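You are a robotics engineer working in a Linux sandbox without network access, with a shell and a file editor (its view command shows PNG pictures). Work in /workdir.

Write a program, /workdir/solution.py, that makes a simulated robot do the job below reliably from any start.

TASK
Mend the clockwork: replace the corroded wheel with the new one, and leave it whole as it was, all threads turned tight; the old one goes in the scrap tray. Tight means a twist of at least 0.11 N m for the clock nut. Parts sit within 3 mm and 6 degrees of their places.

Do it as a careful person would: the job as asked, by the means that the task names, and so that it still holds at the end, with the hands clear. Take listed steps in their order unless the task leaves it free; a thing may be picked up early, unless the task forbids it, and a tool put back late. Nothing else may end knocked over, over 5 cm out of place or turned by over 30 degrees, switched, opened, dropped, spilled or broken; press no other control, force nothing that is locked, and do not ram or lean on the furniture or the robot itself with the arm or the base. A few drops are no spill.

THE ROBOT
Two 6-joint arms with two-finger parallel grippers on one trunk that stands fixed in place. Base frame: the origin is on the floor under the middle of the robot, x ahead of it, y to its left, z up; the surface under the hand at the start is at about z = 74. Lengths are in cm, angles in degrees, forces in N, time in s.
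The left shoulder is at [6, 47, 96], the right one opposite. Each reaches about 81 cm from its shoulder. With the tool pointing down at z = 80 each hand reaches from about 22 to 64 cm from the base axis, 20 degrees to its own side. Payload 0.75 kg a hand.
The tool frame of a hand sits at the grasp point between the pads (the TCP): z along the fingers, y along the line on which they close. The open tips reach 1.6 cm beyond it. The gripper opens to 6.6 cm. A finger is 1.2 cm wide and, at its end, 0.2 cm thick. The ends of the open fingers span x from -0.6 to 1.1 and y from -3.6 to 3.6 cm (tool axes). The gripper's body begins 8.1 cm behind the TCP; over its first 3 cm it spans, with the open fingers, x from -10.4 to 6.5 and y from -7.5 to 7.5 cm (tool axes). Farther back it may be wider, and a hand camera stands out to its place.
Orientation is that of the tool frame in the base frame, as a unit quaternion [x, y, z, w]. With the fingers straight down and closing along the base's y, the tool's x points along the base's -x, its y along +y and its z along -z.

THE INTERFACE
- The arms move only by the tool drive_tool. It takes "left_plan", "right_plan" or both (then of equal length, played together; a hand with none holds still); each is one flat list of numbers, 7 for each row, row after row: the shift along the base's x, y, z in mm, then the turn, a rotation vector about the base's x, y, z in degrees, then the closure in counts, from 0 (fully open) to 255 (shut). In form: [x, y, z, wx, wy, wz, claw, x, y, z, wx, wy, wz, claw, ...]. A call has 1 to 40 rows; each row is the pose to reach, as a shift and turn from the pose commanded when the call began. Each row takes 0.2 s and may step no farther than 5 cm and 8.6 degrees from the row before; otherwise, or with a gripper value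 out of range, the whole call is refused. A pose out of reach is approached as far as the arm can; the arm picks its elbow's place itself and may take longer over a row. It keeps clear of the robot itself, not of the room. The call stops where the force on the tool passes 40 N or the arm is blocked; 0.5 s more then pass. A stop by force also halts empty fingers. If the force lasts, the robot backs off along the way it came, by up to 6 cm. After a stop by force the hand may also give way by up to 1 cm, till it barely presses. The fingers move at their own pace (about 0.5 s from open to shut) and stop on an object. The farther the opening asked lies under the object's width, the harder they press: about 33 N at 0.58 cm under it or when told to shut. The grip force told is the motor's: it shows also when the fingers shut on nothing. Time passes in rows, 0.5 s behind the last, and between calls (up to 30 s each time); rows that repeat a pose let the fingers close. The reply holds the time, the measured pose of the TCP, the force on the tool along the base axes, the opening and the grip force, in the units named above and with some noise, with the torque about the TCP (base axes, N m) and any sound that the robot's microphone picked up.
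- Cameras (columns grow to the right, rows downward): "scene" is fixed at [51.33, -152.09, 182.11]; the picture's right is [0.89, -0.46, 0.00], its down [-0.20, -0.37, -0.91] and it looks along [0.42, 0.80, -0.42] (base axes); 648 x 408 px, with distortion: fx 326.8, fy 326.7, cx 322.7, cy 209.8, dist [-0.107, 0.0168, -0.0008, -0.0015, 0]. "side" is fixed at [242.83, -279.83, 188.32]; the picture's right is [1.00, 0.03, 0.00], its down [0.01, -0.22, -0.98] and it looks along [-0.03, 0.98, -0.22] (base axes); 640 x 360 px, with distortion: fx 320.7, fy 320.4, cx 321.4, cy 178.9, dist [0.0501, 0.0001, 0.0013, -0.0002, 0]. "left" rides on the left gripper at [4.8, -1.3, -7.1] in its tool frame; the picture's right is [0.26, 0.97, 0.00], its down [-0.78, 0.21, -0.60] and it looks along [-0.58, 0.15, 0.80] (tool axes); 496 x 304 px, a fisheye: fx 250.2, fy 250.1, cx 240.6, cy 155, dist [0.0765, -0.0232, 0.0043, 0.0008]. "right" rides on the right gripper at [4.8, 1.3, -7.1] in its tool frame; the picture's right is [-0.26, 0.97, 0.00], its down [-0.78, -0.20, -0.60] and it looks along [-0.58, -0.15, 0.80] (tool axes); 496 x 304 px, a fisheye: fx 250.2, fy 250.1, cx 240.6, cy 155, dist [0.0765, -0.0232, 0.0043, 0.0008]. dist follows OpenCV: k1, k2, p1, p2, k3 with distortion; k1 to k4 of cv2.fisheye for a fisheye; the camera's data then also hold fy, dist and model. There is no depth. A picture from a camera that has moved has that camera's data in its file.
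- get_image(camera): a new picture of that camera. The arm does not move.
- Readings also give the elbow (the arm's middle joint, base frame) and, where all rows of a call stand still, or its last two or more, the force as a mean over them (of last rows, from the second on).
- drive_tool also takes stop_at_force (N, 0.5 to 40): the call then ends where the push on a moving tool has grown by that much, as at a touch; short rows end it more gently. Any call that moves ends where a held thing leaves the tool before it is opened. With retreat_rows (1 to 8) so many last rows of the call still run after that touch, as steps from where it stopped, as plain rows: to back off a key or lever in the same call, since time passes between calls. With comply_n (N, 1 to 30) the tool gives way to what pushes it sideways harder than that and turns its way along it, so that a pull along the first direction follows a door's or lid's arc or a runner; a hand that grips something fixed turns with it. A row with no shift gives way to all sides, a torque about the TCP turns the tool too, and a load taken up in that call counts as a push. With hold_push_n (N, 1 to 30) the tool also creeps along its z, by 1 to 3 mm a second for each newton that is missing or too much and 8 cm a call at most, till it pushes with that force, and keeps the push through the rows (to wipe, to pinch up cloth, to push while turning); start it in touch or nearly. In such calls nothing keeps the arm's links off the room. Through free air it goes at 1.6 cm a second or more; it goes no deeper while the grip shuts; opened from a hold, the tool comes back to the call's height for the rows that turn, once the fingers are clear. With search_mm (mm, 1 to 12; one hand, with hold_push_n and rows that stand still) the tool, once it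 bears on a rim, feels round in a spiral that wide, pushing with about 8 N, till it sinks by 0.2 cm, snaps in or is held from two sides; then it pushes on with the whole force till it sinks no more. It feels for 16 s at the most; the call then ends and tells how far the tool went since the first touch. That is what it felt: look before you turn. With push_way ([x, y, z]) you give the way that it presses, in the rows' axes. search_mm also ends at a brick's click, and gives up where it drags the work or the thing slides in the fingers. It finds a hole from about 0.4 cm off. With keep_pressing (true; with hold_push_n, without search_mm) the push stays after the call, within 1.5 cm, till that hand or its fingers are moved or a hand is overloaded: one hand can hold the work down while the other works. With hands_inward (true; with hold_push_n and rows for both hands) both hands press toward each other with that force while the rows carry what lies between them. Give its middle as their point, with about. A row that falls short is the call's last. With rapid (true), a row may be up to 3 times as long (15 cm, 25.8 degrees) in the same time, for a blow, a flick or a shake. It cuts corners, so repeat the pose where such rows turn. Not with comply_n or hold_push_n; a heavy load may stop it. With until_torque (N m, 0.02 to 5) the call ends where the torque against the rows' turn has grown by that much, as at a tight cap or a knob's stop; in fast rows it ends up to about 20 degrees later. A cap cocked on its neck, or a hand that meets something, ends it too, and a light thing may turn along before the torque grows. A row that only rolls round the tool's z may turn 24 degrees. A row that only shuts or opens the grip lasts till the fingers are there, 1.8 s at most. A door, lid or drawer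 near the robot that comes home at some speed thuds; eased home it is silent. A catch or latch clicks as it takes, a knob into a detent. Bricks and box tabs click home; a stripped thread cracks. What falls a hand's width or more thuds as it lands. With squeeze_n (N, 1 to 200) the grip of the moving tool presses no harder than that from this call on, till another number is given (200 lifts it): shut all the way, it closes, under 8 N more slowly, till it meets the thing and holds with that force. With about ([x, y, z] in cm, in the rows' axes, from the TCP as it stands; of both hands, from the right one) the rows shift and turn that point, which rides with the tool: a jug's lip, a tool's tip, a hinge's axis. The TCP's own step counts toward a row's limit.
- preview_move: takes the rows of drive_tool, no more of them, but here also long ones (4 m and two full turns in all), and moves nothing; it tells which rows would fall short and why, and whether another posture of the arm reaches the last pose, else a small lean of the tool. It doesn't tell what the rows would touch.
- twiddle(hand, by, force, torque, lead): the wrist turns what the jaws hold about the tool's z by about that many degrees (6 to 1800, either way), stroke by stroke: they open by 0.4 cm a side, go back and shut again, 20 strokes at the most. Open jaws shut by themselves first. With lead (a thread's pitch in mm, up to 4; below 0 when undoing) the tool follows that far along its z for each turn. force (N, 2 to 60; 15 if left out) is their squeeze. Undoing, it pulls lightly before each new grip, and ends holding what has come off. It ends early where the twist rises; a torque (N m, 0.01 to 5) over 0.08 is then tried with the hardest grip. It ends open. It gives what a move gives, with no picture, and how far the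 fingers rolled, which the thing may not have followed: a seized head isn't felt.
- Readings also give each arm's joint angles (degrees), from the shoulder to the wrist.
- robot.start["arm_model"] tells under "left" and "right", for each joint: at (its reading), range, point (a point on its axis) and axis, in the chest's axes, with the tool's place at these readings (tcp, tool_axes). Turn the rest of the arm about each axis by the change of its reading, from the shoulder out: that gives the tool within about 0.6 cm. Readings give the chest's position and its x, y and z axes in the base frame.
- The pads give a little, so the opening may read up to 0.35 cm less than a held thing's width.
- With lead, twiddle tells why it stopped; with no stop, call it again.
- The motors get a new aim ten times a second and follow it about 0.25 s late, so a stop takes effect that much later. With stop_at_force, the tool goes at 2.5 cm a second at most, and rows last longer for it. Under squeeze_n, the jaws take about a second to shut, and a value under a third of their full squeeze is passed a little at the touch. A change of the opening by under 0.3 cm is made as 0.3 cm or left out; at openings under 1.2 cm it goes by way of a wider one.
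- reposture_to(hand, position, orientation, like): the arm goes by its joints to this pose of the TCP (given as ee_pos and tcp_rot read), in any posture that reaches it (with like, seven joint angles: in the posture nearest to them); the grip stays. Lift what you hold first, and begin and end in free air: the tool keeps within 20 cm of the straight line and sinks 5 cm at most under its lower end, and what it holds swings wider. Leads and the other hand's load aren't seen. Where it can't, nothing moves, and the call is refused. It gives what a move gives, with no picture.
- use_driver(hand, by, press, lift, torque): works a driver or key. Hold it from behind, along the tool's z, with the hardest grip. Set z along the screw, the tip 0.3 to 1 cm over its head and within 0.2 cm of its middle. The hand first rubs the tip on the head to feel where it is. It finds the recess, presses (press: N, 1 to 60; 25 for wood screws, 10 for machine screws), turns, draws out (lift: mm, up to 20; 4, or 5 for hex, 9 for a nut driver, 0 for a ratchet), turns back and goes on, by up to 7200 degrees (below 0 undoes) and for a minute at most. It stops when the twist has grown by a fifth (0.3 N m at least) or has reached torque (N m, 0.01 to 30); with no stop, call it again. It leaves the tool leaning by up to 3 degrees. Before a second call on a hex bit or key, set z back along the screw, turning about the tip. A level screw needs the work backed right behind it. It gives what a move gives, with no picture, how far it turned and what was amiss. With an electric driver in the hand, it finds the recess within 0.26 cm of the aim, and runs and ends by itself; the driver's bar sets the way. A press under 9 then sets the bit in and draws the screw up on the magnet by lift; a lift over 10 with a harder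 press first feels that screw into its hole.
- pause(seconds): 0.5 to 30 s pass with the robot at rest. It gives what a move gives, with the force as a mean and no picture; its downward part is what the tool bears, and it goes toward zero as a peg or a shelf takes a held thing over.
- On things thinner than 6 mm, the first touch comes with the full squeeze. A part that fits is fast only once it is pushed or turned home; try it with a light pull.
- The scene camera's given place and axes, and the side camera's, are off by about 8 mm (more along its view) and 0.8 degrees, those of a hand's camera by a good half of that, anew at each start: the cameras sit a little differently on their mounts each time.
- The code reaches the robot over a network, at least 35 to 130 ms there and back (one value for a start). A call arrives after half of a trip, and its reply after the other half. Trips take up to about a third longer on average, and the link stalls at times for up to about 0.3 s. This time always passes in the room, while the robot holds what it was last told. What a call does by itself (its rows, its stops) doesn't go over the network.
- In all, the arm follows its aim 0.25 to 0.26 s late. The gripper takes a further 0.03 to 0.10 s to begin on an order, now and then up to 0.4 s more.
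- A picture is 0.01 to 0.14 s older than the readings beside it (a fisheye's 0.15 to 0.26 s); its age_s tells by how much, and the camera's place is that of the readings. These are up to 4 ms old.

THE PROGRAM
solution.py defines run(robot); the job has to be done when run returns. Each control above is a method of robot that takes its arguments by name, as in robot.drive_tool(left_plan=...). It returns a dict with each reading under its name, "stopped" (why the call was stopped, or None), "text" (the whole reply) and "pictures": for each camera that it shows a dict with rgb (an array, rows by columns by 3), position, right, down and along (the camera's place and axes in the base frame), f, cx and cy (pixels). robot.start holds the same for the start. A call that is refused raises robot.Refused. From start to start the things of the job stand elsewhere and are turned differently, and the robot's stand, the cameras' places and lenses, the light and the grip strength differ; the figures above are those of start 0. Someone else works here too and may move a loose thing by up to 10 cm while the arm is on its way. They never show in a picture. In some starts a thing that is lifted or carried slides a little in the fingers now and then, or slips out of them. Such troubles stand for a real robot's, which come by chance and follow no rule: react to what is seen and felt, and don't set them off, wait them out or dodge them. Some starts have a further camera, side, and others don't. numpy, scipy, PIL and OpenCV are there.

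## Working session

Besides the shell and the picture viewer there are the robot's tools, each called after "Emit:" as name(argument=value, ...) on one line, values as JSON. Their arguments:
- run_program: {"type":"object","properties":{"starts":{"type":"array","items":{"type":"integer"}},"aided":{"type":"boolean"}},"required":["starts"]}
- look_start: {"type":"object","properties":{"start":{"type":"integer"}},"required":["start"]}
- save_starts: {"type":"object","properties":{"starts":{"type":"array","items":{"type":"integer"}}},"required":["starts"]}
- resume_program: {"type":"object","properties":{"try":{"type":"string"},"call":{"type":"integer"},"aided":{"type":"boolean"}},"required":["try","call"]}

Start 0 reads:
clock: 0.0
left_ee_pos: [34.64, 6.84, 102.7]
left_tcp_rot: [0.003, 1.0, 0.01, -0.007]
left_ft_force: [-0.7, -0.6, 1.0]
left_wrist_torque: [0.01, -0.02, 0.03]
left_gripper_width: 6.61
left_grip_force: 0.0
left_joint angles: [54.5, 29.6, 0.0, 53.6, 0.0, 98.1, 54.2]
left_elbow: [17.61, 30.71, 119.1]
right_ee_pos: [31.0, -16.94, 107.64]
right_tcp_rot: [-0.002, 1.0, -0.008, -0.007]
right_ft_force: [-0.2, -0.2, -0.4]
right_wrist_torque: [0.01, -0.06, 0.04]
right_gripper_width: 6.61
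right_grip_force: 0.1
right_joint angles: [50.2, 7.2, 0.0, 77.9, 0.1, 96.2, 49.9]
right_elbow: [12.2, -39.6, 124.99]
chest position: [0.03, -0.02, 96.0]
chest axes: [[1.0, -0.0002, 0.0], [0.0002, 1.0, 0.0], [0.0, 0.0, 1.0]]
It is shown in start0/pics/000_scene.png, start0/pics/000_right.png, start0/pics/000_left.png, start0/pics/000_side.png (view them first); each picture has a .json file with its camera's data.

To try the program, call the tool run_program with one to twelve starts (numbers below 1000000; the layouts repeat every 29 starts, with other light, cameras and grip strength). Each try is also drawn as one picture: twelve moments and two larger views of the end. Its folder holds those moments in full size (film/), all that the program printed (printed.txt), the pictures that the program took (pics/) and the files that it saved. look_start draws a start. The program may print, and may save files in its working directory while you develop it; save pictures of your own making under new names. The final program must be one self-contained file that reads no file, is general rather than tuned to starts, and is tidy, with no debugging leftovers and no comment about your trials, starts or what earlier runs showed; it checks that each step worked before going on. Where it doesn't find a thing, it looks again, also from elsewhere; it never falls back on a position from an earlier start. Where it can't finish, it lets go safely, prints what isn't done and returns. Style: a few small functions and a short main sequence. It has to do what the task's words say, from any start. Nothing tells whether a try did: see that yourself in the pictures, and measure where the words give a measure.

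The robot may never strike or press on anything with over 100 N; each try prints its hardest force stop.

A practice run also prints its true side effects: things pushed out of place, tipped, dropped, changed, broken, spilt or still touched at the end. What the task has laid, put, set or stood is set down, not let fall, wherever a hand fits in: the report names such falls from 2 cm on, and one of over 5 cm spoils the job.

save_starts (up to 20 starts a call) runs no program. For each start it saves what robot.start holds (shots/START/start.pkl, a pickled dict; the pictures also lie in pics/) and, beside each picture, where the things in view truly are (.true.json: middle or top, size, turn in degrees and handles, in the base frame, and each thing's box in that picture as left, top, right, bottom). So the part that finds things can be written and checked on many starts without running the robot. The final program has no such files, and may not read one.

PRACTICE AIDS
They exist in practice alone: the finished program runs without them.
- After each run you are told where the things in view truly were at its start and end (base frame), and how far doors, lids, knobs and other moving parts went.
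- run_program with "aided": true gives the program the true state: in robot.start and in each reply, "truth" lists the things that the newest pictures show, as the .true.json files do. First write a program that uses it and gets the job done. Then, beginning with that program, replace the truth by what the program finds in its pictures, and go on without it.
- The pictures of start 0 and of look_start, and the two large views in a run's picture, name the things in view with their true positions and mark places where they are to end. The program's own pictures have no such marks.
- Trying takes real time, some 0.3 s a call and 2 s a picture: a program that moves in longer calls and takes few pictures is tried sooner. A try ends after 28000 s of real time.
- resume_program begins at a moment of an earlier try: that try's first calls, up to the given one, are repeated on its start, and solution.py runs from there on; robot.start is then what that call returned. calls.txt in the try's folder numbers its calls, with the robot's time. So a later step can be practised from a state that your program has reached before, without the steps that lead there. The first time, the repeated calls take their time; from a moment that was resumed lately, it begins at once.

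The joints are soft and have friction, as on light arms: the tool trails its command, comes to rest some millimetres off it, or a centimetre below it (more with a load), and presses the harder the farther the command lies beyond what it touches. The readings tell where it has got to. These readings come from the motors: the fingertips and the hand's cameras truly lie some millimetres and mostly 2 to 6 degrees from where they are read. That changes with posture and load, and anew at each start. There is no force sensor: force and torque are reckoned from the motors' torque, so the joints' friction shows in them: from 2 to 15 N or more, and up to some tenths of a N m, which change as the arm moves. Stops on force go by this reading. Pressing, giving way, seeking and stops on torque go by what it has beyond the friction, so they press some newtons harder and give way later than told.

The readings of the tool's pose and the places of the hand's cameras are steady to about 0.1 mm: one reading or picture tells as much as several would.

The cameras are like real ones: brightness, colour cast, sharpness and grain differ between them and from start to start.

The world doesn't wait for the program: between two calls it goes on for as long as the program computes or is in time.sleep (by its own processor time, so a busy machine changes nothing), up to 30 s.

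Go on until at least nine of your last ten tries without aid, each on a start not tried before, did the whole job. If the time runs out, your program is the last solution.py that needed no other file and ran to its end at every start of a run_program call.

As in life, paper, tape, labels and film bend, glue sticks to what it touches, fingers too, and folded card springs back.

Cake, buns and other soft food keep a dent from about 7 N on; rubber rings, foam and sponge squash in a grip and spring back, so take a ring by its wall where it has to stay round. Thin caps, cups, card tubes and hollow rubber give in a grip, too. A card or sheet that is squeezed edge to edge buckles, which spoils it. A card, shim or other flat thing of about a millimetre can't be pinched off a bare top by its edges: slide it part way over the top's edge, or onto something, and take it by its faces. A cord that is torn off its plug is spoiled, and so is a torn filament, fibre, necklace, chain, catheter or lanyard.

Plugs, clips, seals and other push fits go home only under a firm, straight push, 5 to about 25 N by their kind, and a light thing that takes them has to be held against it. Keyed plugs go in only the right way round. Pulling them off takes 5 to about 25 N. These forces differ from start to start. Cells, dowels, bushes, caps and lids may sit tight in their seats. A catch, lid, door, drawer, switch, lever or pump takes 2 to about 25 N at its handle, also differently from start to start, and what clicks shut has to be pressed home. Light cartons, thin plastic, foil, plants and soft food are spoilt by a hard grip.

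```bash
cd /workdir; ls -laR . | head -50; for f in start0/pics/*.json; do echo $f; cat $f; echo; done; nproc; python3 -c "import cv2, scipy, numpy; print(cv2.__version__, scipy.__version__, numpy.__version__)"
```

```text
.:
total 16
drwxr-xr-x  4 agent agent 4096 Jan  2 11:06 .
drwxr-xr-x 22 root  root  4096 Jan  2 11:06 ..
drwxr-xr-x  2 agent agent 4096 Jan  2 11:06 pics
drwxr-xr-x  3 agent agent 4096 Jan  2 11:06 start0

./pics:
total 8
drwxr-xr-x 2 agent agent 4096 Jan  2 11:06 .
drwxr-xr-x 4 agent agent 4096 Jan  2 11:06 ..

./start0:
total 12
drwxr-xr-x 3 agent agent 4096 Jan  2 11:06 .
drwxr-xr-x 4 agent agent 4096 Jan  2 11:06 ..
drwxr-xr-x 2 agent agent 4096 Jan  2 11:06 pics

./start0/pics:
total 1272
drwxr-xr-x 2 agent agent   4096 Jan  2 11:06 .
drwxr-xr-x 3 agent agent   4096 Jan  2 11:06 ..
-rw-r--r-- 1 agent agent    270 Jan  1  1970 000_left.json
-rw-r--r-- 1 agent agent 232806 Jan  1  1970 000_left.png
-rw-r--r-- 1 agent agent    273 Jan  1  1970 000_right.json
-rw-r--r-- 1 agent agent 219886 Jan  1  1970 000_right.png
-rw-r--r-- 1 agent agent    276 Jan  1  1970 000_scene.json
-rw-r--r-- 1 agent agent 423805 Jan  1  1970 000_scene.png
-rw-r--r-- 1 agent agent    276 Jan  1  1970 000_side.json
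-rw-r--r-- 1 agent agent 396747 Jan  1  1970 000_side.png
start0/pics/000_left.json
{"position": [30.04, 5.34, 109.89], "right": [-0.2487, 0.9684, 0.0222], "down": [0.7856, 0.1882, 0.5894], "along": [0.5665, 0.164, -0.8075], "f": 250.2, "cx": 240.6, "cy": 155.0, "fy": 250.1, "dist": [0.0765, -0.0232, 0.0043, 0.0008], "model": "fisheye", "age_s": 0.185}
start0/pics/000_right.json
{"position": [26.35, -15.62, 114.75], "right": [0.2541, 0.967, -0.0199], "down": [0.7849, -0.1941, 0.5883], "along": [0.565, -0.1651, -0.8084], "f": 250.2, "cx": 240.6, "cy": 155.0, "fy": 250.1, "dist": [0.0765, -0.0232, 0.0043, 0.0008], "model": "fisheye", "age_s": 0.193}
start0/pics/000_scene.json
{"position": [51.33, -152.09, 182.11], "right": [0.8863, -0.463, 0.0], "down": [-0.1955, -0.3743, -0.9065], "along": [0.4197, 0.8034, -0.4223], "f": 326.8, "cx": 322.7, "cy": 209.8, "fy": 326.7, "dist": [-0.107, 0.0168, -0.0008, -0.0015, 0], "model": "radial", "age_s": 0.142}
start0/pics/000_side.json
{"position": [242.83, -279.83, 188.32], "right": [0.9994, 0.0342, 0.0], "down": [0.0074, -0.2154, -0.9765], "along": [-0.0334, 0.9759, -0.2155], "f": 320.7, "cx": 321.4, "cy": 178.9, "fy": 320.4, "dist": [0.0501, 0.0001, 0.0013, -0.0002, 0], "model": "radial", "age_s": 0.122}
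2
4.12.0 1.16.1 2.3.5
```

View /workdir/start0/pics/000_scene.png

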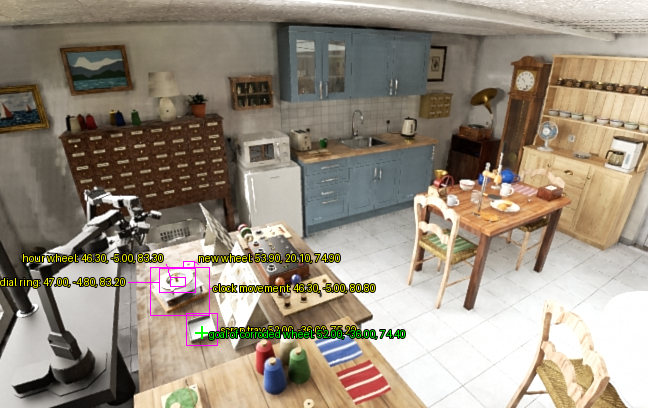

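View /workdir/start0/pics/000_right.png

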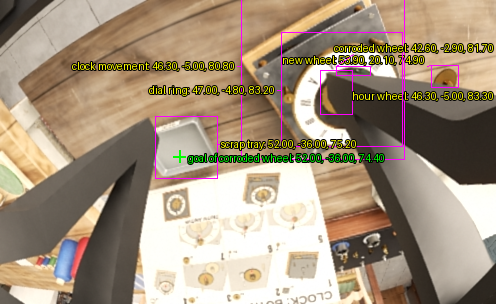

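View /workdir/start0/pics/000_left.png

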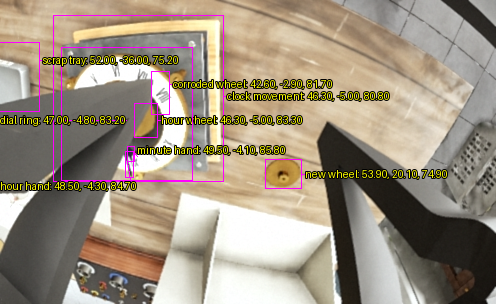

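View /workdir/start0/pics/000_side.png

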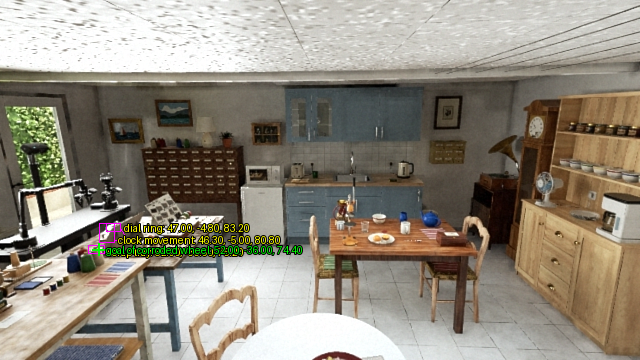

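Emit:
save_starts(starts=[0,1,2,3,4,5,6,7,8,9,10,11,12,13,14,15,16,17,18,19])

```text
shots/0: start.pkl, pics/000_scene.true.json, pics/000_right.true.json, pics/000_left.true.json, pics/000_side.true.json
shots/1: start.pkl, pics/000_scene.true.json, pics/000_right.true.json, pics/000_left.true.json, pics/000_side.true.json
shots/2: start.pkl, pics/000_scene.true.json, pics/000_right.true.json, pics/000_left.true.json
shots/3: start.pkl, pics/000_scene.true.json, pics/000_right.true.json, pics/000_left.true.json, pics/000_side.true.json
shots/4: start.pkl, pics/000_scene.true.json, pics/000_right.true.json, pics/000_left.true.json, pics/000_side.true.json
shots/5: start.pkl, pics/000_scene.true.json, pics/000_right.true.json, pics/000_left.true.json, pics/000_side.true.json
shots/6: start.pkl, pics/000_scene.true.json, pics/000_right.true.json, pics/000_left.true.json, pics/000_side.true.json
shots/7: start.pkl, pics/000_scene.true.json, pics/000_right.true.json, pics/000_left.true.json, pics/000_side.true.json
shots/8: start.pkl, pics/000_scene.true.json, pics/000_right.true.json, pics/000_left.true.json, pics/000_side.true.json
shots/9: start.pkl, pics/000_scene.true.json, pics/000_right.true.json, pics/000_left.true.json, pics/000_side.true.json
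shots/10: start.pkl, pics/000_scene.true.json, pics/000_right.true.json, pics/000_left.true.json, pics/000_side.true.json
shots/11: start.pkl, pics/000_scene.true.json, pics/000_right.true.json, pics/000_left.true.json
shots/12: start.pkl, pics/000_scene.true.json, pics/000_right.true.json, pics/000_left.true.json, pics/000_side.true.json
shots/13: start.pkl, pics/000_scene.true.json, pics/000_right.true.json, pics/000_left.true.json, pics/000_side.true.json
shots/14: start.pkl, pics/000_scene.true.json, pics/000_right.true.json, pics/000_left.true.json, pics/000_side.true.json
shots/15: start.pkl, pics/000_scene.true.json, pics/000_right.true.json, pics/000_left.true.json, pics/000_side.true.json
shots/16: start.pkl, pics/000_scene.true.json, pics/000_right.true.json, pics/000_left.true.json
shots/17: start.pkl, pics/000_scene.true.json, pics/000_right.true.json, pics/000_left.true.json
shots/18: start.pkl, pics/000_scene.true.json, pics/000_right.true.json, pics/000_left.true.json
shots/19: start.pkl, pics/000_scene.true.json, pics/000_right.true.json, pics/000_left.true.json, pics/000_side.true.json
```

```bash
cd /workdir; ls; ls shots | head -30; ls -R shots/0; for f in shots/0/pics/*.true.json; do echo $f; cat $f; echo; done
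```

```text
pics
shots
start0
0
1
10
11
12
13
14
15
16
17
18
19
2
3
4
5
6
7
8
9
shots/0:
pics
start.pkl

shots/0/pics:
000_left.json
000_left.png
000_left.true.json
000_right.json
000_right.png
000_right.true.json
000_scene.json
000_scene.png
000_scene.true.json
000_side.json
000_side.png
000_side.true.json
shots/0/pics/000_left.true.json
{"time_s": 0.0, "things": [{"name": "clock movement", "centre": [46.3, -5.0, 80.8], "size": [22.0, 22.0, 13.6], "yaw": -74.0, "tilt": 0, "foot_top_z": [74.0, 87.6], "box": [53, 15, 223, 181]}, {"name": "hour wheel", "centre": [46.3, -5.0, 83.3], "size": [6.4, 6.5, 3.6], "yaw": -74.0, "tilt": 0, "foot_top_z": [81.5, 85.1], "box": [134, 103, 157, 137]}, {"name": "new wheel", "centre": [53.9, 20.1, 74.9], "size": [5.9, 6.1, 1.7], "yaw": 165.0, "tilt": 0, "foot_top_z": [74.0, 75.7], "box": [265, 159, 301, 188]}, {"name": "dial ring", "centre": [47.0, -4.8, 83.2], "size": [16.0, 17.6, 0.9], "yaw": -74.0, "tilt": 0, "foot_top_z": [82.8, 83.7], "box": [61, 47, 192, 180]}, {"name": "minute hand", "centre": [49.5, -4.1, 85.8], "size": [1.8, 8.4, 1.0], "yaw": -74.0, "tilt": 0, "foot_top_z": [85.3, 86.3], "box": [125, 151, 133, 177]}, {"name": "hour hand", "centre": [48.5, -4.3, 84.7], "size": [2.1, 6.8, 1.0], "yaw": -74.0, "tilt": 0, "foot_top_z": [84.2, 85.2], "box": [127, 146, 134, 161]}, {"name": "corroded wheel", "centre": [42.6, -2.9, 81.7], "size": [5.9, 6.1, 1.7], "yaw": -74.0, "tilt": 0, "foot_top_z": [80.8, 82.5], "box": [151, 71, 169, 114]}, {"name": "scrap tray", "top": [52.0, -36.0, 74.4], "size": [12.4, 10.4], "yaw": -90.0}, {"name": "scrap tray", "centre": [52.0, -36.0, 75.2], "size": [13.0, 11.0, 2.4], "yaw": -90.0, "tilt": 0, "foot_top_z": [74.0, 76.4], "box": [-29, 42, 39, 111]}]}
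shots/0/pics/000_right.true.json
{"time_s": 0.0, "things": [{"name": "clock movement", "centre": [46.3, -5.0, 80.8], "size": [22.0, 22.0, 13.6], "yaw": -74.0, "tilt": 0, "foot_top_z": [74.0, 87.6], "box": [241, -23, 404, 159]}, {"name": "hour wheel", "centre": [46.3, -5.0, 83.3], "size": [6.4, 6.5, 3.6], "yaw": -74.0, "tilt": 0, "foot_top_z": [81.5, 85.1], "box": [320, 70, 352, 114]}, {"name": "new wheel", "centre": [53.9, 20.1, 74.9], "size": [5.9, 6.1, 1.7], "yaw": 165.0, "tilt": 0, "foot_top_z": [74.0, 75.7], "box": [431, 65, 458, 87]}, {"name": "dial ring", "centre": [47.0, -4.8, 83.2], "size": [16.0, 17.6, 0.9], "yaw": -74.0, "tilt": 0, "foot_top_z": [82.8, 83.7], "box": [281, 32, 402, 146]}, {"name": "minute hand", "centre": [49.5, -4.1, 85.8], "size": [1.8, 8.4, 1.0], "yaw": -74.0, "tilt": 0, "foot_top_z": [85.3, 86.3]}, {"name": "hour hand", "centre": [48.5, -4.3, 84.7], "size": [2.1, 6.8, 1.0], "yaw": -74.0, "tilt": 0, "foot_top_z": [84.2, 85.2]}, {"name": "corroded wheel", "centre": [42.6, -2.9, 81.7], "size": [5.9, 6.1, 1.7], "yaw": -74.0, "tilt": 0, "foot_top_z": [80.8, 82.5], "box": [336, 66, 370, 75]}, {"name": "scrap tray", "top": [52.0, -36.0, 74.4], "size": [12.4, 10.4], "yaw": -90.0}, {"name": "scrap tray", "centre": [52.0, -36.0, 75.2], "size": [13.0, 11.0, 2.4], "yaw": -90.0, "tilt": 0, "foot_top_z": [74.0, 76.4], "box": [155, 116, 217, 178]}]}
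shots/0/pics/000_scene.true.json
{"time_s": 0.0, "things": [{"name": "clock movement", "centre": [46.3, -5.0, 80.8], "size": [22.0, 22.0, 13.6], "yaw": -74.0, "tilt": 0, "foot_top_z": [74.0, 87.6], "box": [150, 267, 209, 315]}, {"name": "hour wheel", "centre": [46.3, -5.0, 83.3], "size": [6.4, 6.5, 3.6], "yaw": -74.0, "tilt": 0, "foot_top_z": [81.5, 85.1], "box": [170, 277, 185, 286]}, {"name": "new wheel", "centre": [53.9, 20.1, 74.9], "size": [5.9, 6.1, 1.7], "yaw": 165.0, "tilt": 0, "foot_top_z": [74.0, 75.7], "box": [183, 261, 194, 268]}, {"name": "dial ring", "centre": [47.0, -4.8, 83.2], "size": [16.0, 17.6, 0.9], "yaw": -74.0, "tilt": 0, "foot_top_z": [82.8, 83.7], "box": [159, 268, 195, 292]}, {"name": "minute hand", "centre": [49.5, -4.1, 85.8], "size": [1.8, 8.4, 1.0], "yaw": -74.0, "tilt": 0, "foot_top_z": [85.3, 86.3]}, {"name": "hour hand", "centre": [48.5, -4.3, 84.7], "size": [2.1, 6.8, 1.0], "yaw": -74.0, "tilt": 0, "foot_top_z": [84.2, 85.2]}, {"name": "corroded wheel", "centre": [42.6, -2.9, 81.7], "size": [5.9, 6.1, 1.7], "yaw": -74.0, "tilt": 0, "foot_top_z": [80.8, 82.5]}, {"name": "scrap tray", "top": [52.0, -36.0, 74.4], "size": [12.4, 10.4], "yaw": -90.0}, {"name": "scrap tray", "centre": [52.0, -36.0, 75.2], "size": [13.0, 11.0, 2.4], "yaw": -90.0, "tilt": 0, "foot_top_z": [74.0, 76.4], "box": [186, 313, 217, 345]}]}
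shots/0/pics/000_side.true.json
{"time_s": 0.0, "things": [{"name": "clock movement", "centre": [46.3, -5.0, 80.8], "size": [22.0, 22.0, 13.6], "yaw": -74.0, "tilt": 0, "foot_top_z": [74.0, 87.6], "box": [99, 223, 114, 242]}, {"name": "hour wheel", "centre": [46.3, -5.0, 83.3], "size": [6.4, 6.5, 3.6], "yaw": -74.0, "tilt": 0, "foot_top_z": [81.5, 85.1]}, {"name": "new wheel", "centre": [53.9, 20.1, 74.9], "size": [5.9, 6.1, 1.7], "yaw": 165.0, "tilt": 0, "foot_top_z": [74.0, 75.7]}, {"name": "dial ring", "centre": [47.0, -4.8, 83.2], "size": [16.0, 17.6, 0.9], "yaw": -74.0, "tilt": 0, "foot_top_z": [82.8, 83.7], "box": [106, 223, 120, 231]}, {"name": "minute hand", "centre": [49.5, -4.1, 85.8], "size": [1.8, 8.4, 1.0], "yaw": -74.0, "tilt": 0, "foot_top_z": [85.3, 86.3]}, {"name": "hour hand", "centre": [48.5, -4.3, 84.7], "size": [2.1, 6.8, 1.0], "yaw": -74.0, "tilt": 0, "foot_top_z": [84.2, 85.2]}, {"name": "corroded wheel", "centre": [42.6, -2.9, 81.7], "size": [5.9, 6.1, 1.7], "yaw": -74.0, "tilt": 0, "foot_top_z": [80.8, 82.5]}, {"name": "scrap tray", "top": [52.0, -36.0, 74.4], "size": [12.4, 10.4], "yaw": -90.0}, {"name": "scrap tray", "centre": [52.0, -36.0, 75.2], "size": [13.0, 11.0, 2.4], "yaw": -90.0, "tilt": 0, "foot_top_z": [74.0, 76.4], "box": [88, 245, 104, 253]}]}
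```

```bash
cd /workdir; cat > summ.py <<'E'
import json,glob,pickle,sys
for s in range(29):
    fs=glob.glob(f'shots/{s}/pics/*.true.json')
    if not fs: continue
    th={}
    for f in fs:
        for t in json.load(open(f))['things']:
            if 'centre' in t: th[t['name']]=t
    d=pickle.load(open(f'shots/{s}/start.pkl','rb'))
    print('==',s, d['left_ee_pos'], d['right_ee_pos'], d['chest position'] if 'chest position' in d else '')
    for k in sorted(th):
        t=th[k]; print('  ',k,t['centre'],t['size'],t['yaw'],t['foot_top_z'])
E
python3 summ.py; python3 -c "
import pickle,pprint
d=pickle.load(open('shots/0/start.pkl','rb'))
for k,v in d.items():
    if k=='pictures':
        for c,p in v.items(): print(c,{a:(b if a!='rgb' else b.shape) for a,b in p.items()})
    else: print(k,v)
"
```

```text
== 0 [34.64, 6.84, 102.7] [31.0, -16.94, 107.64] [0.03, -0.02, 96.0]
   clock movement [46.3, -5.0, 80.8] [22.0, 22.0, 13.6] -74.0 [74.0, 87.6]
   corroded wheel [42.6, -2.9, 81.7] [5.9, 6.1, 1.7] -74.0 [80.8, 82.5]
   dial ring [47.0, -4.8, 83.2] [16.0, 17.6, 0.9] -74.0 [82.8, 83.7]
   hour hand [48.5, -4.3, 84.7] [2.1, 6.8, 1.0] -74.0 [84.2, 85.2]
   hour wheel [46.3, -5.0, 83.3] [6.4, 6.5, 3.6] -74.0 [81.5, 85.1]
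   minute hand [49.5, -4.1, 85.8] [1.8, 8.4, 1.0] -74.0 [85.3, 86.3]
   new wheel [53.9, 20.1, 74.9] [5.9, 6.1, 1.7] 165.0 [74.0, 75.7]
   scrap tray [52.0, -36.0, 75.2] [13.0, 11.0, 2.4] -90.0 [74.0, 76.4]
== 1 [33.04, 12.63, 102.78] [25.99, -12.84, 109.15] [-0.01, 0.01, 96.0]
   clock movement [41.0, -3.7, 80.8] [22.0, 22.0, 13.6] -95.0 [74.0, 87.6]
   corroded wheel [38.4, -0.5, 81.7] [5.9, 6.1, 1.7] -95.0 [80.8, 82.5]
   dial ring [41.7, -3.8, 83.2] [16.0, 17.6, 0.9] -95.0 [82.8, 83.7]
   hour wheel [41.0, -3.7, 83.3] [6.4, 6.5, 3.6] -95.0 [81.5, 85.1]
   leaflet [69.1, 19.5, 87.3] [42.0, 19.3, 26.5] 90.0 [74.0, 100.5]
   minute hand [44.3, -4.0, 85.8] [1.8, 8.4, 1.0] -95.0 [85.3, 86.3]
   new wheel [52.5, 14.0, 74.9] [5.9, 6.1, 1.7] 88.0 [74.0, 75.7]
== 2 [31.91, 15.26, 105.32] [32.85, -12.82, 102.74] [-0.0, 0.01, 96.01]
   clock movement [45.8, 8.0, 80.8] [22.0, 22.0, 13.6] -143.0 [74.0, 87.6]
   clock nut [45.8, 8.0, 87.1] [2.1, 2.2, 1.5] -143.0 [86.3, 87.8]
   corroded wheel [46.4, 12.1, 81.7] [5.9, 6.1, 1.7] -143.0 [80.8, 82.5]
   dial ring [46.2, 7.4, 83.2] [16.0, 17.6, 0.9] -143.0 [82.8, 83.7]
   hour hand [47.2, 6.1, 84.7] [2.1, 6.8, 1.0] -143.0 [84.2, 85.2]
   hour wheel [45.8, 8.0, 83.3] [6.4, 6.5, 3.6] -143.0 [81.5, 85.1]
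   minute hand [47.8, 5.4, 85.8] [1.8, 8.4, 1.0] -143.0 [85.3, 86.3]
   new wheel [55.8, 36.3, 74.9] [5.9, 6.1, 1.7] -13.0 [74.0, 75.7]
   scrap tray [52.0, -36.0, 75.2] [13.0, 11.0, 2.4] -90.0 [74.0, 76.4]
== 3 [34.97, 4.58, 102.63] [32.39, -26.53, 110.12] [0.0, -0.0, 96.01]
   clock movement [43.0, -9.1, 80.8] [22.0, 22.0, 13.6] -108.0 [74.0, 87.6]
   clock nut [43.0, -9.1, 87.1] [2.1, 2.2, 1.5] -108.0 [86.3, 87.8]
   corroded wheel [41.1, -5.4, 81.7] [5.9, 6.1, 1.7] -108.0 [80.8, 82.5]
   dial ring [43.6, -9.3, 83.2] [16.0, 17.6, 0.9] -108.0 [82.8, 83.7]
   hour hand [45.2, -9.8, 84.7] [2.1, 6.8, 1.0] -108.0 [84.2, 85.2]
   hour wheel [43.0, -9.1, 83.3] [6.4, 6.5, 3.6] -108.0 [81.5, 85.1]
   minute hand [46.1, -10.1, 85.8] [1.8, 8.4, 1.0] -108.0 [85.3, 86.3]
   new wheel [37.1, 14.3, 74.9] [5.9, 6.1, 1.7] -37.0 [74.0, 75.7]
   scrap tray [52.0, -36.0, 75.2] [13.0, 11.0, 2.4] -90.0 [74.0, 76.4]
== 4 [32.69, 13.56, 102.79] [32.87, -12.83, 102.73] [-0.01, 0.0, 95.99]
   clock movement [44.1, 7.9, 80.8] [22.0, 22.0, 13.6] -95.0 [74.0, 87.6]
   clock nut [44.1, 7.9, 87.1] [2.1, 2.2, 1.5] -95.0 [86.3, 87.8]
   corroded wheel [41.4, 11.1, 81.7] [5.9, 6.1, 1.7] -95.0 [80.8, 82.5]
   dial ring [44.8, 7.9, 83.2] [16.0, 17.6, 0.9] -95.0 [82.8, 83.7]
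   hour hand [46.5, 7.7, 84.7] [2.1, 6.8, 1.0] -95.0 [84.2, 85.2]
   hour wheel [44.1, 7.9, 83.3] [6.4, 6.5, 3.6] -95.0 [81.5, 85.1]
   minute hand [47.4, 7.6, 85.8] [1.8, 8.4, 1.0] -95.0 [85.3, 86.3]
   new wheel [50.2, -10.3, 74.9] [5.9, 6.1, 1.7] 84.0 [74.0, 75.7]
== 5 [26.1, 12.77, 106.98] [33.98, -9.01, 102.67] [0.0, 0.0, 96.0]
   clock movement [45.3, 9.9, 80.8] [22.0, 22.0, 13.6] -44.0 [74.0, 87.6]
   clock nut [45.3, 9.9, 87.1] [2.1, 2.2, 1.5] -44.0 [86.3, 87.8]
   corroded wheel [41.1, 9.8, 81.7] [5.9, 6.1, 1.7] -44.0 [80.8, 82.5]
   dial ring [45.8, 10.3, 83.2] [16.0, 17.6, 0.9] -44.0 [82.8, 83.7]
   hour hand [46.9, 11.5, 84.7] [2.1, 6.8, 1.0] -44.0 [84.2, 85.2]
   hour wheel [45.3, 9.9, 83.3] [6.4, 6.5, 3.6] -44.0 [81.5, 85.1]
   minute hand [47.6, 12.2, 85.8] [1.8, 8.4, 1.0] -44.0 [85.3, 86.3]
   new wheel [46.8, 34.1, 74.9] [5.9, 6.1, 1.7] -75.0 [74.0, 75.7]
   scrap tray [52.0, -36.0, 75.2] [13.0, 11.0, 2.4] -90.0 [74.0, 76.4]
== 6 [35.03, 4.5, 102.62] [29.83, -19.0, 109.14] [-0.0, 0.01, 95.99]
   clock movement [42.8, -8.0, 80.8] [22.0, 22.0, 13.6] -109.0 [74.0, 87.6]
   clock nut [42.8, -8.0, 87.1] [2.1, 2.2, 1.5] -109.0 [86.3, 87.8]
   corroded wheel [41.0, -4.2, 81.7] [5.9, 6.1, 1.7] -109.0 [80.8, 82.5]
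   dial ring [43.5, -8.2, 83.2] [16.0, 17.6, 0.9] -109.0 [82.8, 83.7]
   hour hand [45.0, -8.7, 84.7] [2.1, 6.8, 1.0] -109.0 [84.2, 85.2]
   hour wheel [42.8, -8.0, 83.3] [6.4, 6.5, 3.6] -109.0 [81.5, 85.1]
   minute hand [46.0, -9.1, 85.8] [1.8, 8.4, 1.0] -109.0 [85.3, 86.3]
   new wheel [37.0, 13.7, 74.9] [5.9, 6.1, 1.7] 179.0 [74.0, 75.7]
   scrap tray [47.0, -36.0, 75.2] [13.0, 11.0, 2.4] -90.0 [74.0, 76.4]
== 7 [36.06, 21.03, 102.87] [33.67, -10.45, 102.74] [0.02, 0.0, 96.0]
   clock movement [46.9, 8.3, 80.8] [22.0, 22.0, 13.6] -56.0 [74.0, 87.6]
   corroded wheel [42.7, 9.1, 81.7] [5.9, 6.1, 1.7] -56.0 [80.8, 82.5]
   dial ring [47.4, 8.7, 83.2] [16.0, 17.6, 0.9] -56.0 [82.8, 83.7]
   hour wheel [46.9, 8.3, 83.3] [6.4, 6.5, 3.6] -56.0 [81.5, 85.1]
   leaflet [74.1, 24.5, 87.3] [42.0, 19.3, 26.5] 90.0 [74.0, 100.5]
   new wheel [42.0, 32.9, 74.9] [5.9, 6.1, 1.7] -167.0 [74.0, 75.7]
   scrap tray [52.0, -36.0, 75.2] [13.0, 11.0, 2.4] -90.0 [74.0, 76.4]
== 8 [33.92, 9.95, 102.77] [27.65, -22.2, 114.52] [-0.01, -0.0, 95.99]
   clock movement [44.3, -8.8, 80.8] [22.0, 22.0, 13.6] -47.0 [74.0, 87.6]
   clock nut [44.3, -8.8, 87.1] [2.1, 2.2, 1.5] -47.0 [86.3, 87.8]
   corroded wheel [40.1, -8.6, 81.7] [5.9, 6.1, 1.7] -47.0 [80.8, 82.5]
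   dial ring [44.8, -8.3, 83.2] [16.0, 17.6, 0.9] -47.0 [82.8, 83.7]
   hour hand [46.0, -7.2, 84.7] [2.1, 6.8, 1.0] -47.0 [84.2, 85.2]
   hour wheel [44.3, -8.8, 83.3] [6.4, 6.5, 3.6] -47.0 [81.5, 85.1]
   minute hand [46.7, -6.5, 85.8] [1.8, 8.4, 1.0] -47.0 [85.3, 86.3]
   new wheel [52.7, 19.6, 74.9] [5.9, 6.1, 1.7] 127.0 [74.0, 75.7]
== 9 [28.61, 4.18, 108.57] [30.5, -17.94, 108.1] [-0.03, 0.0, 95.99]
   clock movement [46.7, -8.8, 80.8] [22.0, 22.0, 13.6] -146.0 [74.0, 87.6]
   clock nut [46.7, -8.8, 87.1] [2.1, 2.2, 1.5] -146.0 [86.3, 87.8]
   corroded wheel [47.5, -4.7, 81.7] [5.9, 6.1, 1.7] -146.0 [80.8, 82.5]
   dial ring [47.0, -9.4, 83.2] [16.0, 17.6, 0.9] -146.0 [82.8, 83.7]
   hour hand [48.0, -10.7, 84.7] [2.1, 6.8, 1.0] -146.0 [84.2, 85.2]
   hour wheel [46.7, -8.8, 83.3] [6.4, 6.5, 3.6] -146.0 [81.5, 85.1]
   minute hand [48.5, -11.5, 85.8] [1.8, 8.4, 1.0] -146.0 [85.3, 86.3]
   new wheel [42.6, 15.5, 74.9] [5.9, 6.1, 1.7] -60.0 [74.0, 75.7]
   scrap tray [52.0, -36.0, 75.2] [13.0, 11.0, 2.4] -90.0 [74.0, 76.4]
== 10 [27.85, 7.89, 106.58] [31.94, -15.04, 102.8] [0.0, 0.01, 95.98]
   clock movement [41.8, -4.5, 80.8] [22.0, 22.0, 13.6] -121.0 [74.0, 87.6]
   corroded wheel [40.8, -0.4, 81.7] [5.9, 6.1, 1.7] -121.0 [80.8, 82.5]
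   dial ring [42.4, -4.8, 83.2] [16.0, 17.6, 0.9] -121.0 [82.8, 83.7]
   hour hand [43.8, -5.7, 84.7] [2.1, 6.8, 1.0] -121.0 [84.2, 85.2]
   hour wheel [41.8, -4.5, 83.3] [6.4, 6.5, 3.6] -121.0 [81.5, 85.1]
   minute hand [44.6, -6.2, 85.8] [1.8, 8.4, 1.0] -121.0 [85.3, 86.3]
   new wheel [42.1, 30.4, 74.9] [5.9, 6.1, 1.7] 42.0 [74.0, 75.7]
   scrap tray [47.0, -46.0, 75.2] [13.0, 11.0, 2.4] -90.0 [74.0, 76.4]
== 11 [28.62, 4.12, 106.72] [37.67, -33.72, 110.95] [0.0, 0.01, 96.0]
   clock movement [41.2, -10.9, 80.8] [22.0, 22.0, 13.6] -55.0 [74.0, 87.6]
   clock nut [41.2, -10.9, 87.1] [2.1, 2.2, 1.5] -55.0 [86.3, 87.8]
   corroded wheel [37.1, -10.2, 81.7] [5.9, 6.1, 1.7] -55.0 [80.8, 82.5]
   dial ring [41.7, -10.5, 83.2] [16.0, 17.6, 0.9] -55.0 [82.8, 83.7]
   hour hand [43.1, -9.6, 84.7] [2.1, 6.8, 1.0] -55.0 [84.2, 85.2]
   hour wheel [41.2, -10.9, 83.3] [6.4, 6.5, 3.6] -55.0 [81.5, 85.1]
   leaflet [65.6, -54.0, 87.3] [42.0, 19.3, 26.5] -90.0 [74.0, 100.5]
   minute hand [43.9, -9.0, 85.8] [1.8, 8.4, 1.0] -55.0 [85.3, 86.3]
   new wheel [43.0, 11.4, 74.9] [5.9, 6.1, 1.7] -27.0 [74.0, 75.7]
   scrap tray [47.0, -51.0, 75.2] [13.0, 11.0, 2.4] -90.0 [74.0, 76.4]
== 12 [34.52, 23.55, 102.9] [33.28, -11.52, 102.72] [-0.01, -0.0, 95.99]
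   clock movement [47.6, 6.0, 80.8] [22.0, 22.0, 13.6] -98.0 [74.0, 87.6]
   corroded wheel [45.0, 9.4, 81.7] [5.9, 6.1, 1.7] -98.0 [80.8, 82.5]
   dial ring [48.2, 5.9, 83.2] [16.0, 17.6, 0.9] -98.0 [82.8, 83.7]
   hour wheel [47.6, 6.0, 83.3] [6.4, 6.5, 3.6] -98.0 [81.5, 85.1]
   new wheel [55.8, 41.3, 74.9] [5.9, 6.1, 1.7] 128.0 [74.0, 75.7]
   scrap tray [57.0, -31.0, 75.2] [13.0, 11.0, 2.4] -90.0 [74.0, 76.4]
== 13 [34.0, 9.49, 102.73] [29.05, -20.28, 112.2] [-0.0, -0.01, 95.99]
   clock movement [47.4, -9.7, 80.8] [22.0, 22.0, 13.6] -112.0 [74.0, 87.6]
   clock nut [47.4, -9.7, 87.1] [2.1, 2.2, 1.5] -112.0 [86.3, 87.8]
   corroded wheel [45.8, -5.8, 81.7] [5.9, 6.1, 1.7] -112.0 [80.8, 82.5]
   dial ring [48.0, -9.9, 83.2] [16.0, 17.6, 0.9] -112.0 [82.8, 83.7]
   hour hand [49.5, -10.5, 84.7] [2.1, 6.8, 1.0] -112.0 [84.2, 85.2]
   hour wheel [47.4, -9.7, 83.3] [6.4, 6.5, 3.6] -112.0 [81.5, 85.1]
   minute hand [50.4, -10.9, 85.8] [1.8, 8.4, 1.0] -112.0 [85.3, 86.3]
   new wheel [56.4, 26.0, 74.9] [5.9, 6.1, 1.7] -9.0 [74.0, 75.7]
== 14 [27.25, 9.71, 107.43] [32.22, -14.37, 102.81] [-0.0, -0.01, 95.99]
   clock movement [41.1, -1.9, 80.8] [22.0, 22.0, 13.6] -89.0 [74.0, 87.6]
   clock nut [41.1, -1.9, 87.1] [2.1, 2.2, 1.5] -89.0 [86.3, 87.8]
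   corroded wheel [38.0, 1.0, 81.7] [5.9, 6.1, 1.7] -89.0 [80.8, 82.5]
   dial ring [41.8, -1.9, 83.2] [16.0, 17.6, 0.9] -89.0 [82.8, 83.7]
   hour hand [43.4, -1.9, 84.7] [2.1, 6.8, 1.0] -89.0 [84.2, 85.2]
   hour wheel [41.1, -1.9, 83.3] [6.4, 6.5, 3.6] -89.0 [81.5, 85.1]
   minute hand [44.4, -1.8, 85.8] [1.8, 8.4, 1.0] -89.0 [85.3, 86.3]
   new wheel [50.9, 19.9, 74.9] [5.9, 6.1, 1.7] -102.0 [74.0, 75.7]
   scrap tray [43.7, -24.1, 75.2] [13.0, 11.0, 2.4] -33.0 [74.0, 76.4]
== 15 [32.44, 14.16, 102.75] [31.76, -15.5, 102.8] [0.02, -0.0, 96.02]
   clock movement [38.9, 0.6, 80.8] [22.0, 22.0, 13.6] -96.0 [74.0, 87.6]
   clock nut [38.9, 0.6, 87.1] [2.1, 2.2, 1.5] -96.0 [86.3, 87.8]
   corroded wheel [36.2, 3.8, 81.7] [5.9, 6.1, 1.7] -96.0 [80.8, 82.5]
   dial ring [39.6, 0.5, 83.2] [16.0, 17.6, 0.9] -96.0 [82.8, 83.7]
   hour hand [41.2, 0.4, 84.7] [2.1, 6.8, 1.0] -96.0 [84.2, 85.2]
   hour wheel [38.9, 0.6, 83.3] [6.4, 6.5, 3.6] -96.0 [81.5, 85.1]
   minute hand [42.2, 0.3, 85.8] [1.8, 8.4, 1.0] -96.0 [85.3, 86.3]
   new wheel [56.7, 13.2, 74.9] [5.9, 6.1, 1.7] 162.0 [74.0, 75.7]
== 16 [27.62, 8.78, 108.28] [29.62, -19.47, 109.91] [-0.01, -0.01, 96.01]
   clock movement [43.6, -2.8, 80.8] [22.0, 22.0, 13.6] -71.0 [74.0, 87.6]
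   clock nut [43.6, -2.8, 87.1] [2.1, 2.2, 1.5] -71.0 [86.3, 87.8]
   corroded wheel [39.8, -1.0, 81.7] [5.9, 6.1, 1.7] -71.0 [80.8, 82.5]
   dial ring [44.2, -2.6, 83.2] [16.0, 17.6, 0.9] -71.0 [82.8, 83.7]
   hour hand [45.8, -2.0, 84.7] [2.1, 6.8, 1.0] -71.0 [84.2, 85.2]
   hour wheel [43.6, -2.8, 83.3] [6.4, 6.5, 3.6] -71.0 [81.5, 85.1]
   minute hand [46.7, -1.7, 85.8] [1.8, 8.4, 1.0] -71.0 [85.3, 86.3]
   new wheel [52.4, 20.5, 74.9] [5.9, 6.1, 1.7] 108.0 [74.0, 75.7]
   scrap tray [52.0, -36.0, 75.2] [13.0, 11.0, 2.4] -90.0 [74.0, 76.4]
== 17 [30.99, 17.19, 107.59] [33.83, -9.54, 102.7] [0.01, -0.03, 95.99]
   clock movement [46.5, 9.6, 80.8] [22.0, 22.0, 13.6] -116.0 [74.0, 87.6]
   clock nut [46.5, 9.6, 87.1] [2.1, 2.2, 1.5] -116.0 [86.3, 87.8]
   corroded wheel [45.1, 13.6, 81.7] [5.9, 6.1, 1.7] -116.0 [80.8, 82.5]
   dial ring [47.1, 9.3, 83.2] [16.0, 17.6, 0.9] -116.0 [82.8, 83.7]
   hour hand [48.6, 8.6, 84.7] [2.1, 6.8, 1.0] -116.0 [84.2, 85.2]
   hour wheel [46.5, 9.6, 83.3] [6.4, 6.5, 3.6] -116.0 [81.5, 85.1]
   minute hand [49.5, 8.2, 85.8] [1.8, 8.4, 1.0] -116.0 [85.3, 86.3]
   new wheel [35.8, 32.6, 74.9] [5.9, 6.1, 1.7] 149.0 [74.0, 75.7]
   scrap tray [52.0, -36.0, 75.2] [13.0, 11.0, 2.4] -90.0 [74.0, 76.4]
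== 18 [35.1, 2.95, 102.63] [31.06, -28.05, 112.07] [-0.01, -0.01, 96.0]
   clock movement [42.7, -14.1, 80.8] [22.0, 22.0, 13.6] -65.0 [74.0, 87.6]
   clock nut [42.7, -14.1, 87.1] [2.1, 2.2, 1.5] -65.0 [86.3, 87.8]
   corroded wheel [38.8, -12.7, 81.7] [5.9, 6.1, 1.7] -65.0 [80.8, 82.5]
   dial ring [43.4, -13.8, 83.2] [16.0, 17.6, 0.9] -65.0 [82.8, 83.7]
   hour hand [44.8, -13.1, 84.7] [2.1, 6.8, 1.0] -65.0 [84.2, 85.2]
   hour wheel [42.7, -14.1, 83.3] [6.4, 6.5, 3.6] -65.0 [81.5, 85.1]
   leaflet [69.1, 19.5, 87.3] [42.0, 19.3, 26.5] 90.0 [74.0, 100.5]
   minute hand [45.7, -12.7, 85.8] [1.8, 8.4, 1.0] -65.0 [85.3, 86.3]
   new wheel [39.9, 6.8, 74.9] [5.9, 6.1, 1.7] 134.0 [74.0, 75.7]
   scrap tray [47.0, -41.0, 75.2] [13.0, 11.0, 2.4] -90.0 [74.0, 76.4]
== 19 [34.93, 5.1, 102.67] [30.51, -17.87, 107.6] [-0.01, -0.0, 96.01]
   clock movement [40.5, -9.2, 80.8] [22.0, 22.0, 13.6] -86.0 [74.0, 87.6]
   clock nut [40.5, -9.2, 87.1] [2.1, 2.2, 1.5] -86.0 [86.3, 87.8]
   corroded wheel [37.4, -6.4, 81.7] [5.9, 6.1, 1.7] -86.0 [80.8, 82.5]
   dial ring [41.2, -9.1, 83.2] [16.0, 17.6, 0.9] -86.0 [82.8, 83.7]
   hour hand [42.9, -9.0, 84.7] [2.1, 6.8, 1.0] -86.0 [84.2, 85.2]
   hour wheel [40.5, -9.2, 83.3] [6.4, 6.5, 3.6] -86.0 [81.5, 85.1]
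   leaflet [69.1, 14.5, 87.3] [42.0, 19.3, 26.5] 90.0 [74.0, 100.5]
   minute hand [43.8, -8.9, 85.8] [1.8, 8.4, 1.0] -86.0 [85.3, 86.3]
   new wheel [40.4, 31.4, 74.9] [5.9, 6.1, 1.7] 178.0 [74.0, 75.7]
stopped None
text clock: 0.0
left_ee_pos: [34.64, 6.84, 102.7]
left_tcp_rot: [0.003, 1.0, 0.01, -0.007]
left_ft_force: [-0.7, -0.6, 1.0]
left_wrist_torque: [0.01, -0.02, 0.03]
left_gripper_width: 6.61
left_grip_force: 0.0
left_joint angles: [54.5, 29.6, 0.0, 53.6, 0.0, 98.1, 54.2]
left_elbow: [17.61, 30.71, 119.1]
right_ee_pos: [31.0, -16.94, 107.64]
right_tcp_rot: [-0.002, 1.0, -0.008, -0.007]
right_ft_force: [-0.2, -0.2, -0.4]
right_wrist_torque: [0.01, -0.06, 0.04]
right_gripper_width: 6.61
right_grip_force: 0.1
right_joint angles: [50.2, 7.2, 0.0, 77.9, 0.1, 96.2, 49.9]
right_elbow: [12.2, -39.6, 124.99]
chest position: [0.03, -0.02, 96.0]
chest axes: [[1.0, -0.0002, 0.0], [0.0002, 1.0, 0.0], [0.0, 0.0, 1.0]]
clock 0.0
left_ee_pos [34.64, 6.84, 102.7]
left_tcp_rot [0.003, 1.0, 0.01, -0.007]
left_ft_force [-0.7, -0.6, 1.0]
left_wrist_torque [0.01, -0.02, 0.03]
left_gripper_width 6.61
left_grip_force 0.0
left_joint angles [54.5, 29.6, 0.0, 53.6, 0.0, 98.1, 54.2]
left_elbow [17.61, 30.71, 119.1]
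right_ee_pos [31.0, -16.94, 107.64]
right_tcp_rot [-0.002, 1.0, -0.008, -0.007]
right_ft_force [-0.2, -0.2, -0.4]
right_wrist_torque [0.01, -0.06, 0.04]
right_gripper_width 6.61
right_grip_force 0.1
right_joint angles [50.2, 7.2, 0.0, 77.9, 0.1, 96.2, 49.9]
right_elbow [12.2, -39.6, 124.99]
chest position [0.03, -0.02, 96.0]
chest axes [[1.0, -0.0002, 0.0], [0.0002, 1.0, 0.0], [0.0, 0.0, 1.0]]
scene {'position': array([  51.33, -152.09,  182.11]), 'right': array([ 0.8863, -0.463 ,  0.    ]), 'down': array([-0.1955, -0.3743, -0.9065]), 'along': array([ 0.4197,  0.8034, -0.4223]), 'f': 326.8, 'cx': 322.7, 'cy': 209.8, 'fy': 326.7, 'dist': array([-0.107 ,  0.0168, -0.0008, -0.0015,  0.    ]), 'model': 'radial', 'age_s': 0.142, 'rgb': (408, 648, 3)}
right {'position': array([ 26.35, -15.62, 114.75]), 'right': array([ 0.2541,  0.967 , -0.0199]), 'down': array([ 0.7849, -0.1941,  0.5883]), 'along': array([ 0.565 , -0.1651, -0.8084]), 'f': 250.2, 'cx': 240.6, 'cy': 155.0, 'fy': 250.1, 'dist': array([ 0.0765, -0.0232,  0.0043,  0.0008]), 'model': 'fisheye', 'age_s': 0.193, 'rgb': (304, 496, 3)}
left {'position': array([ 30.04,   5.34, 109.89]), 'right': array([-0.2487,  0.9684,  0.0222]), 'down': array([0.7856, 0.1882, 0.5894]), 'along': array([ 0.5665,  0.164 , -0.8075]), 'f': 250.2, 'cx': 240.6, 'cy': 155.0, 'fy': 250.1, 'dist': array([ 0.0765, -0.0232,  0.0043,  0.0008]), 'model': 'fisheye', 'age_s': 0.185, 'rgb': (304, 496, 3)}
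side {'position': array([ 242.83, -279.83,  188.32]), 'right': array([0.9994, 0.0342, 0.    ]), 'down': array([ 0.0074, -0.2154, -0.9765]), 'along': array([-0.0334,  0.9759, -0.2155]), 'f': 320.7, 'cx': 321.4, 'cy': 178.9, 'fy': 320.4, 'dist': array([ 0.0501,  0.0001,  0.0013, -0.0002,  0.    ]), 'model': 'radial', 'age_s': 0.122, 'rgb': (360, 640, 3)}
arm_model {'left': {'at': [54.51, 29.61, 0.01, 53.63, 0.01, 98.15, 54.16], 'range': [[-175.0, 175.0], [-104.0, 70.0], [0.0, 0.0], [2.0, 178.0], [-175.0, 175.0], [-105.0, 126.0], [-175.0, 175.0]], 'point': [[6.0, 47.0, -4.81], [6.0, 47.0, 0.0], [6.0, 47.0, 0.0], [17.61, 30.71, 23.14], [29.14, 14.54, 25.49], [34.91, 6.46, 26.67], [34.76, 6.66, 16.2]], 'axis': [[0.0, 0.0, -1.0], [0.8142, 0.5806, 0.0], [0.0, 0.0, 0.0], [0.8142, 0.5806, 0.0], [-0.5765, 0.8086, -0.1177], [0.8142, 0.5805, -0.0003], [0.0143, -0.0196, 0.9997]], 'slides': [False, False, False, False, False, False, False], 'tcp': [34.63, 6.85, 6.7], 'tool_axes': [[-0.9999, 0.0052, 0.0136], [0.0054, 0.9998, 0.0195], [-0.0135, 0.0196, -0.9997]]}, 'right': {'at': [50.21, 7.19, 0.01, 77.86, 0.07, 96.23, 49.93], 'range': [[-175.0, 175.0], [-104.0, 70.0], [0.0, 0.0], [2.0, 178.0], [-175.0, 175.0], [-105.0, 126.0], [-175.0, 175.0]], 'point': [[6.0, -47.0, -4.8], [6.0, -47.0, 0.0], [6.0, -47.0, 0.0], [12.19, -39.57, 29.02], [24.94, -24.26, 30.74], [31.31, -16.61, 31.6], [31.15, -16.78, 21.13]], 'axis': [[0.0, 0.0, 1.0], [-0.7684, 0.64, 0.0], [0.0, 0.0, 0.0], [-0.7684, 0.64, 0.0], [0.6376, 0.7655, 0.0861], [-0.7685, 0.6399, 0.0012], [-0.0153, -0.0164, -0.9997]], 'slides': [False, False, False, False, False, False, False], 'tcp': [31.02, -16.94, 11.63], 'tool_axes': [[-0.9999, -0.0041, 0.0146], [-0.0043, 0.9999, -0.0164], [-0.0145, -0.0164, -0.9998]]}}
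```

```bash
cd /workdir; cat > mont.py <<'E'
import sys,cv2,numpy as np
def mont(files,out,cols,scale=1.0,labels=None):
    ims=[cv2.imread(f) if isinstance(f,str) else f for f in files]
    ims=[cv2.resize(i,None,fx=scale,fy=scale,interpolation=cv2.INTER_CUBIC if scale>1 else cv2.INTER_AREA) for i in ims]
    h=max(i.shape[0] for i in ims); w=max(i.shape[1] for i in ims)
    rows=(len(ims)+cols-1)//cols
    M=np.zeros((rows*h,cols*w,3),np.uint8)
    for k,i in enumerate(ims):
        M[k//cols*h:k//cols*h+i.shape[0],k%cols*w:k%cols*w+i.shape[1]]=i
        lab=labels[k] if labels else (files[k][-28:] if isinstance(files[k],str) else str(k))
        cv2.putText(M,lab,(k%cols*w+3,k//cols*h+14),0,0.45,(0,255,255),1)
    cv2.imwrite(out,M)
if __name__=='__main__':
    mont(sys.argv[4:],sys.argv[1],int(sys.argv[2]),float(sys.argv[3]))
E
mkdir -p v; python3 mont.py v/m1.png 3 1 $(for s in 0 1 2 3 4 5; do echo shots/$s/pics/000_scene.png; done);python3 mont.py v/m2.png 4 1 $(for s in 0 1 2 3 4 5 6 7; do echo shots/$s/pics/000_right.png shots/$s/pics/000_left.png; done)
```

```text
(no output)
```

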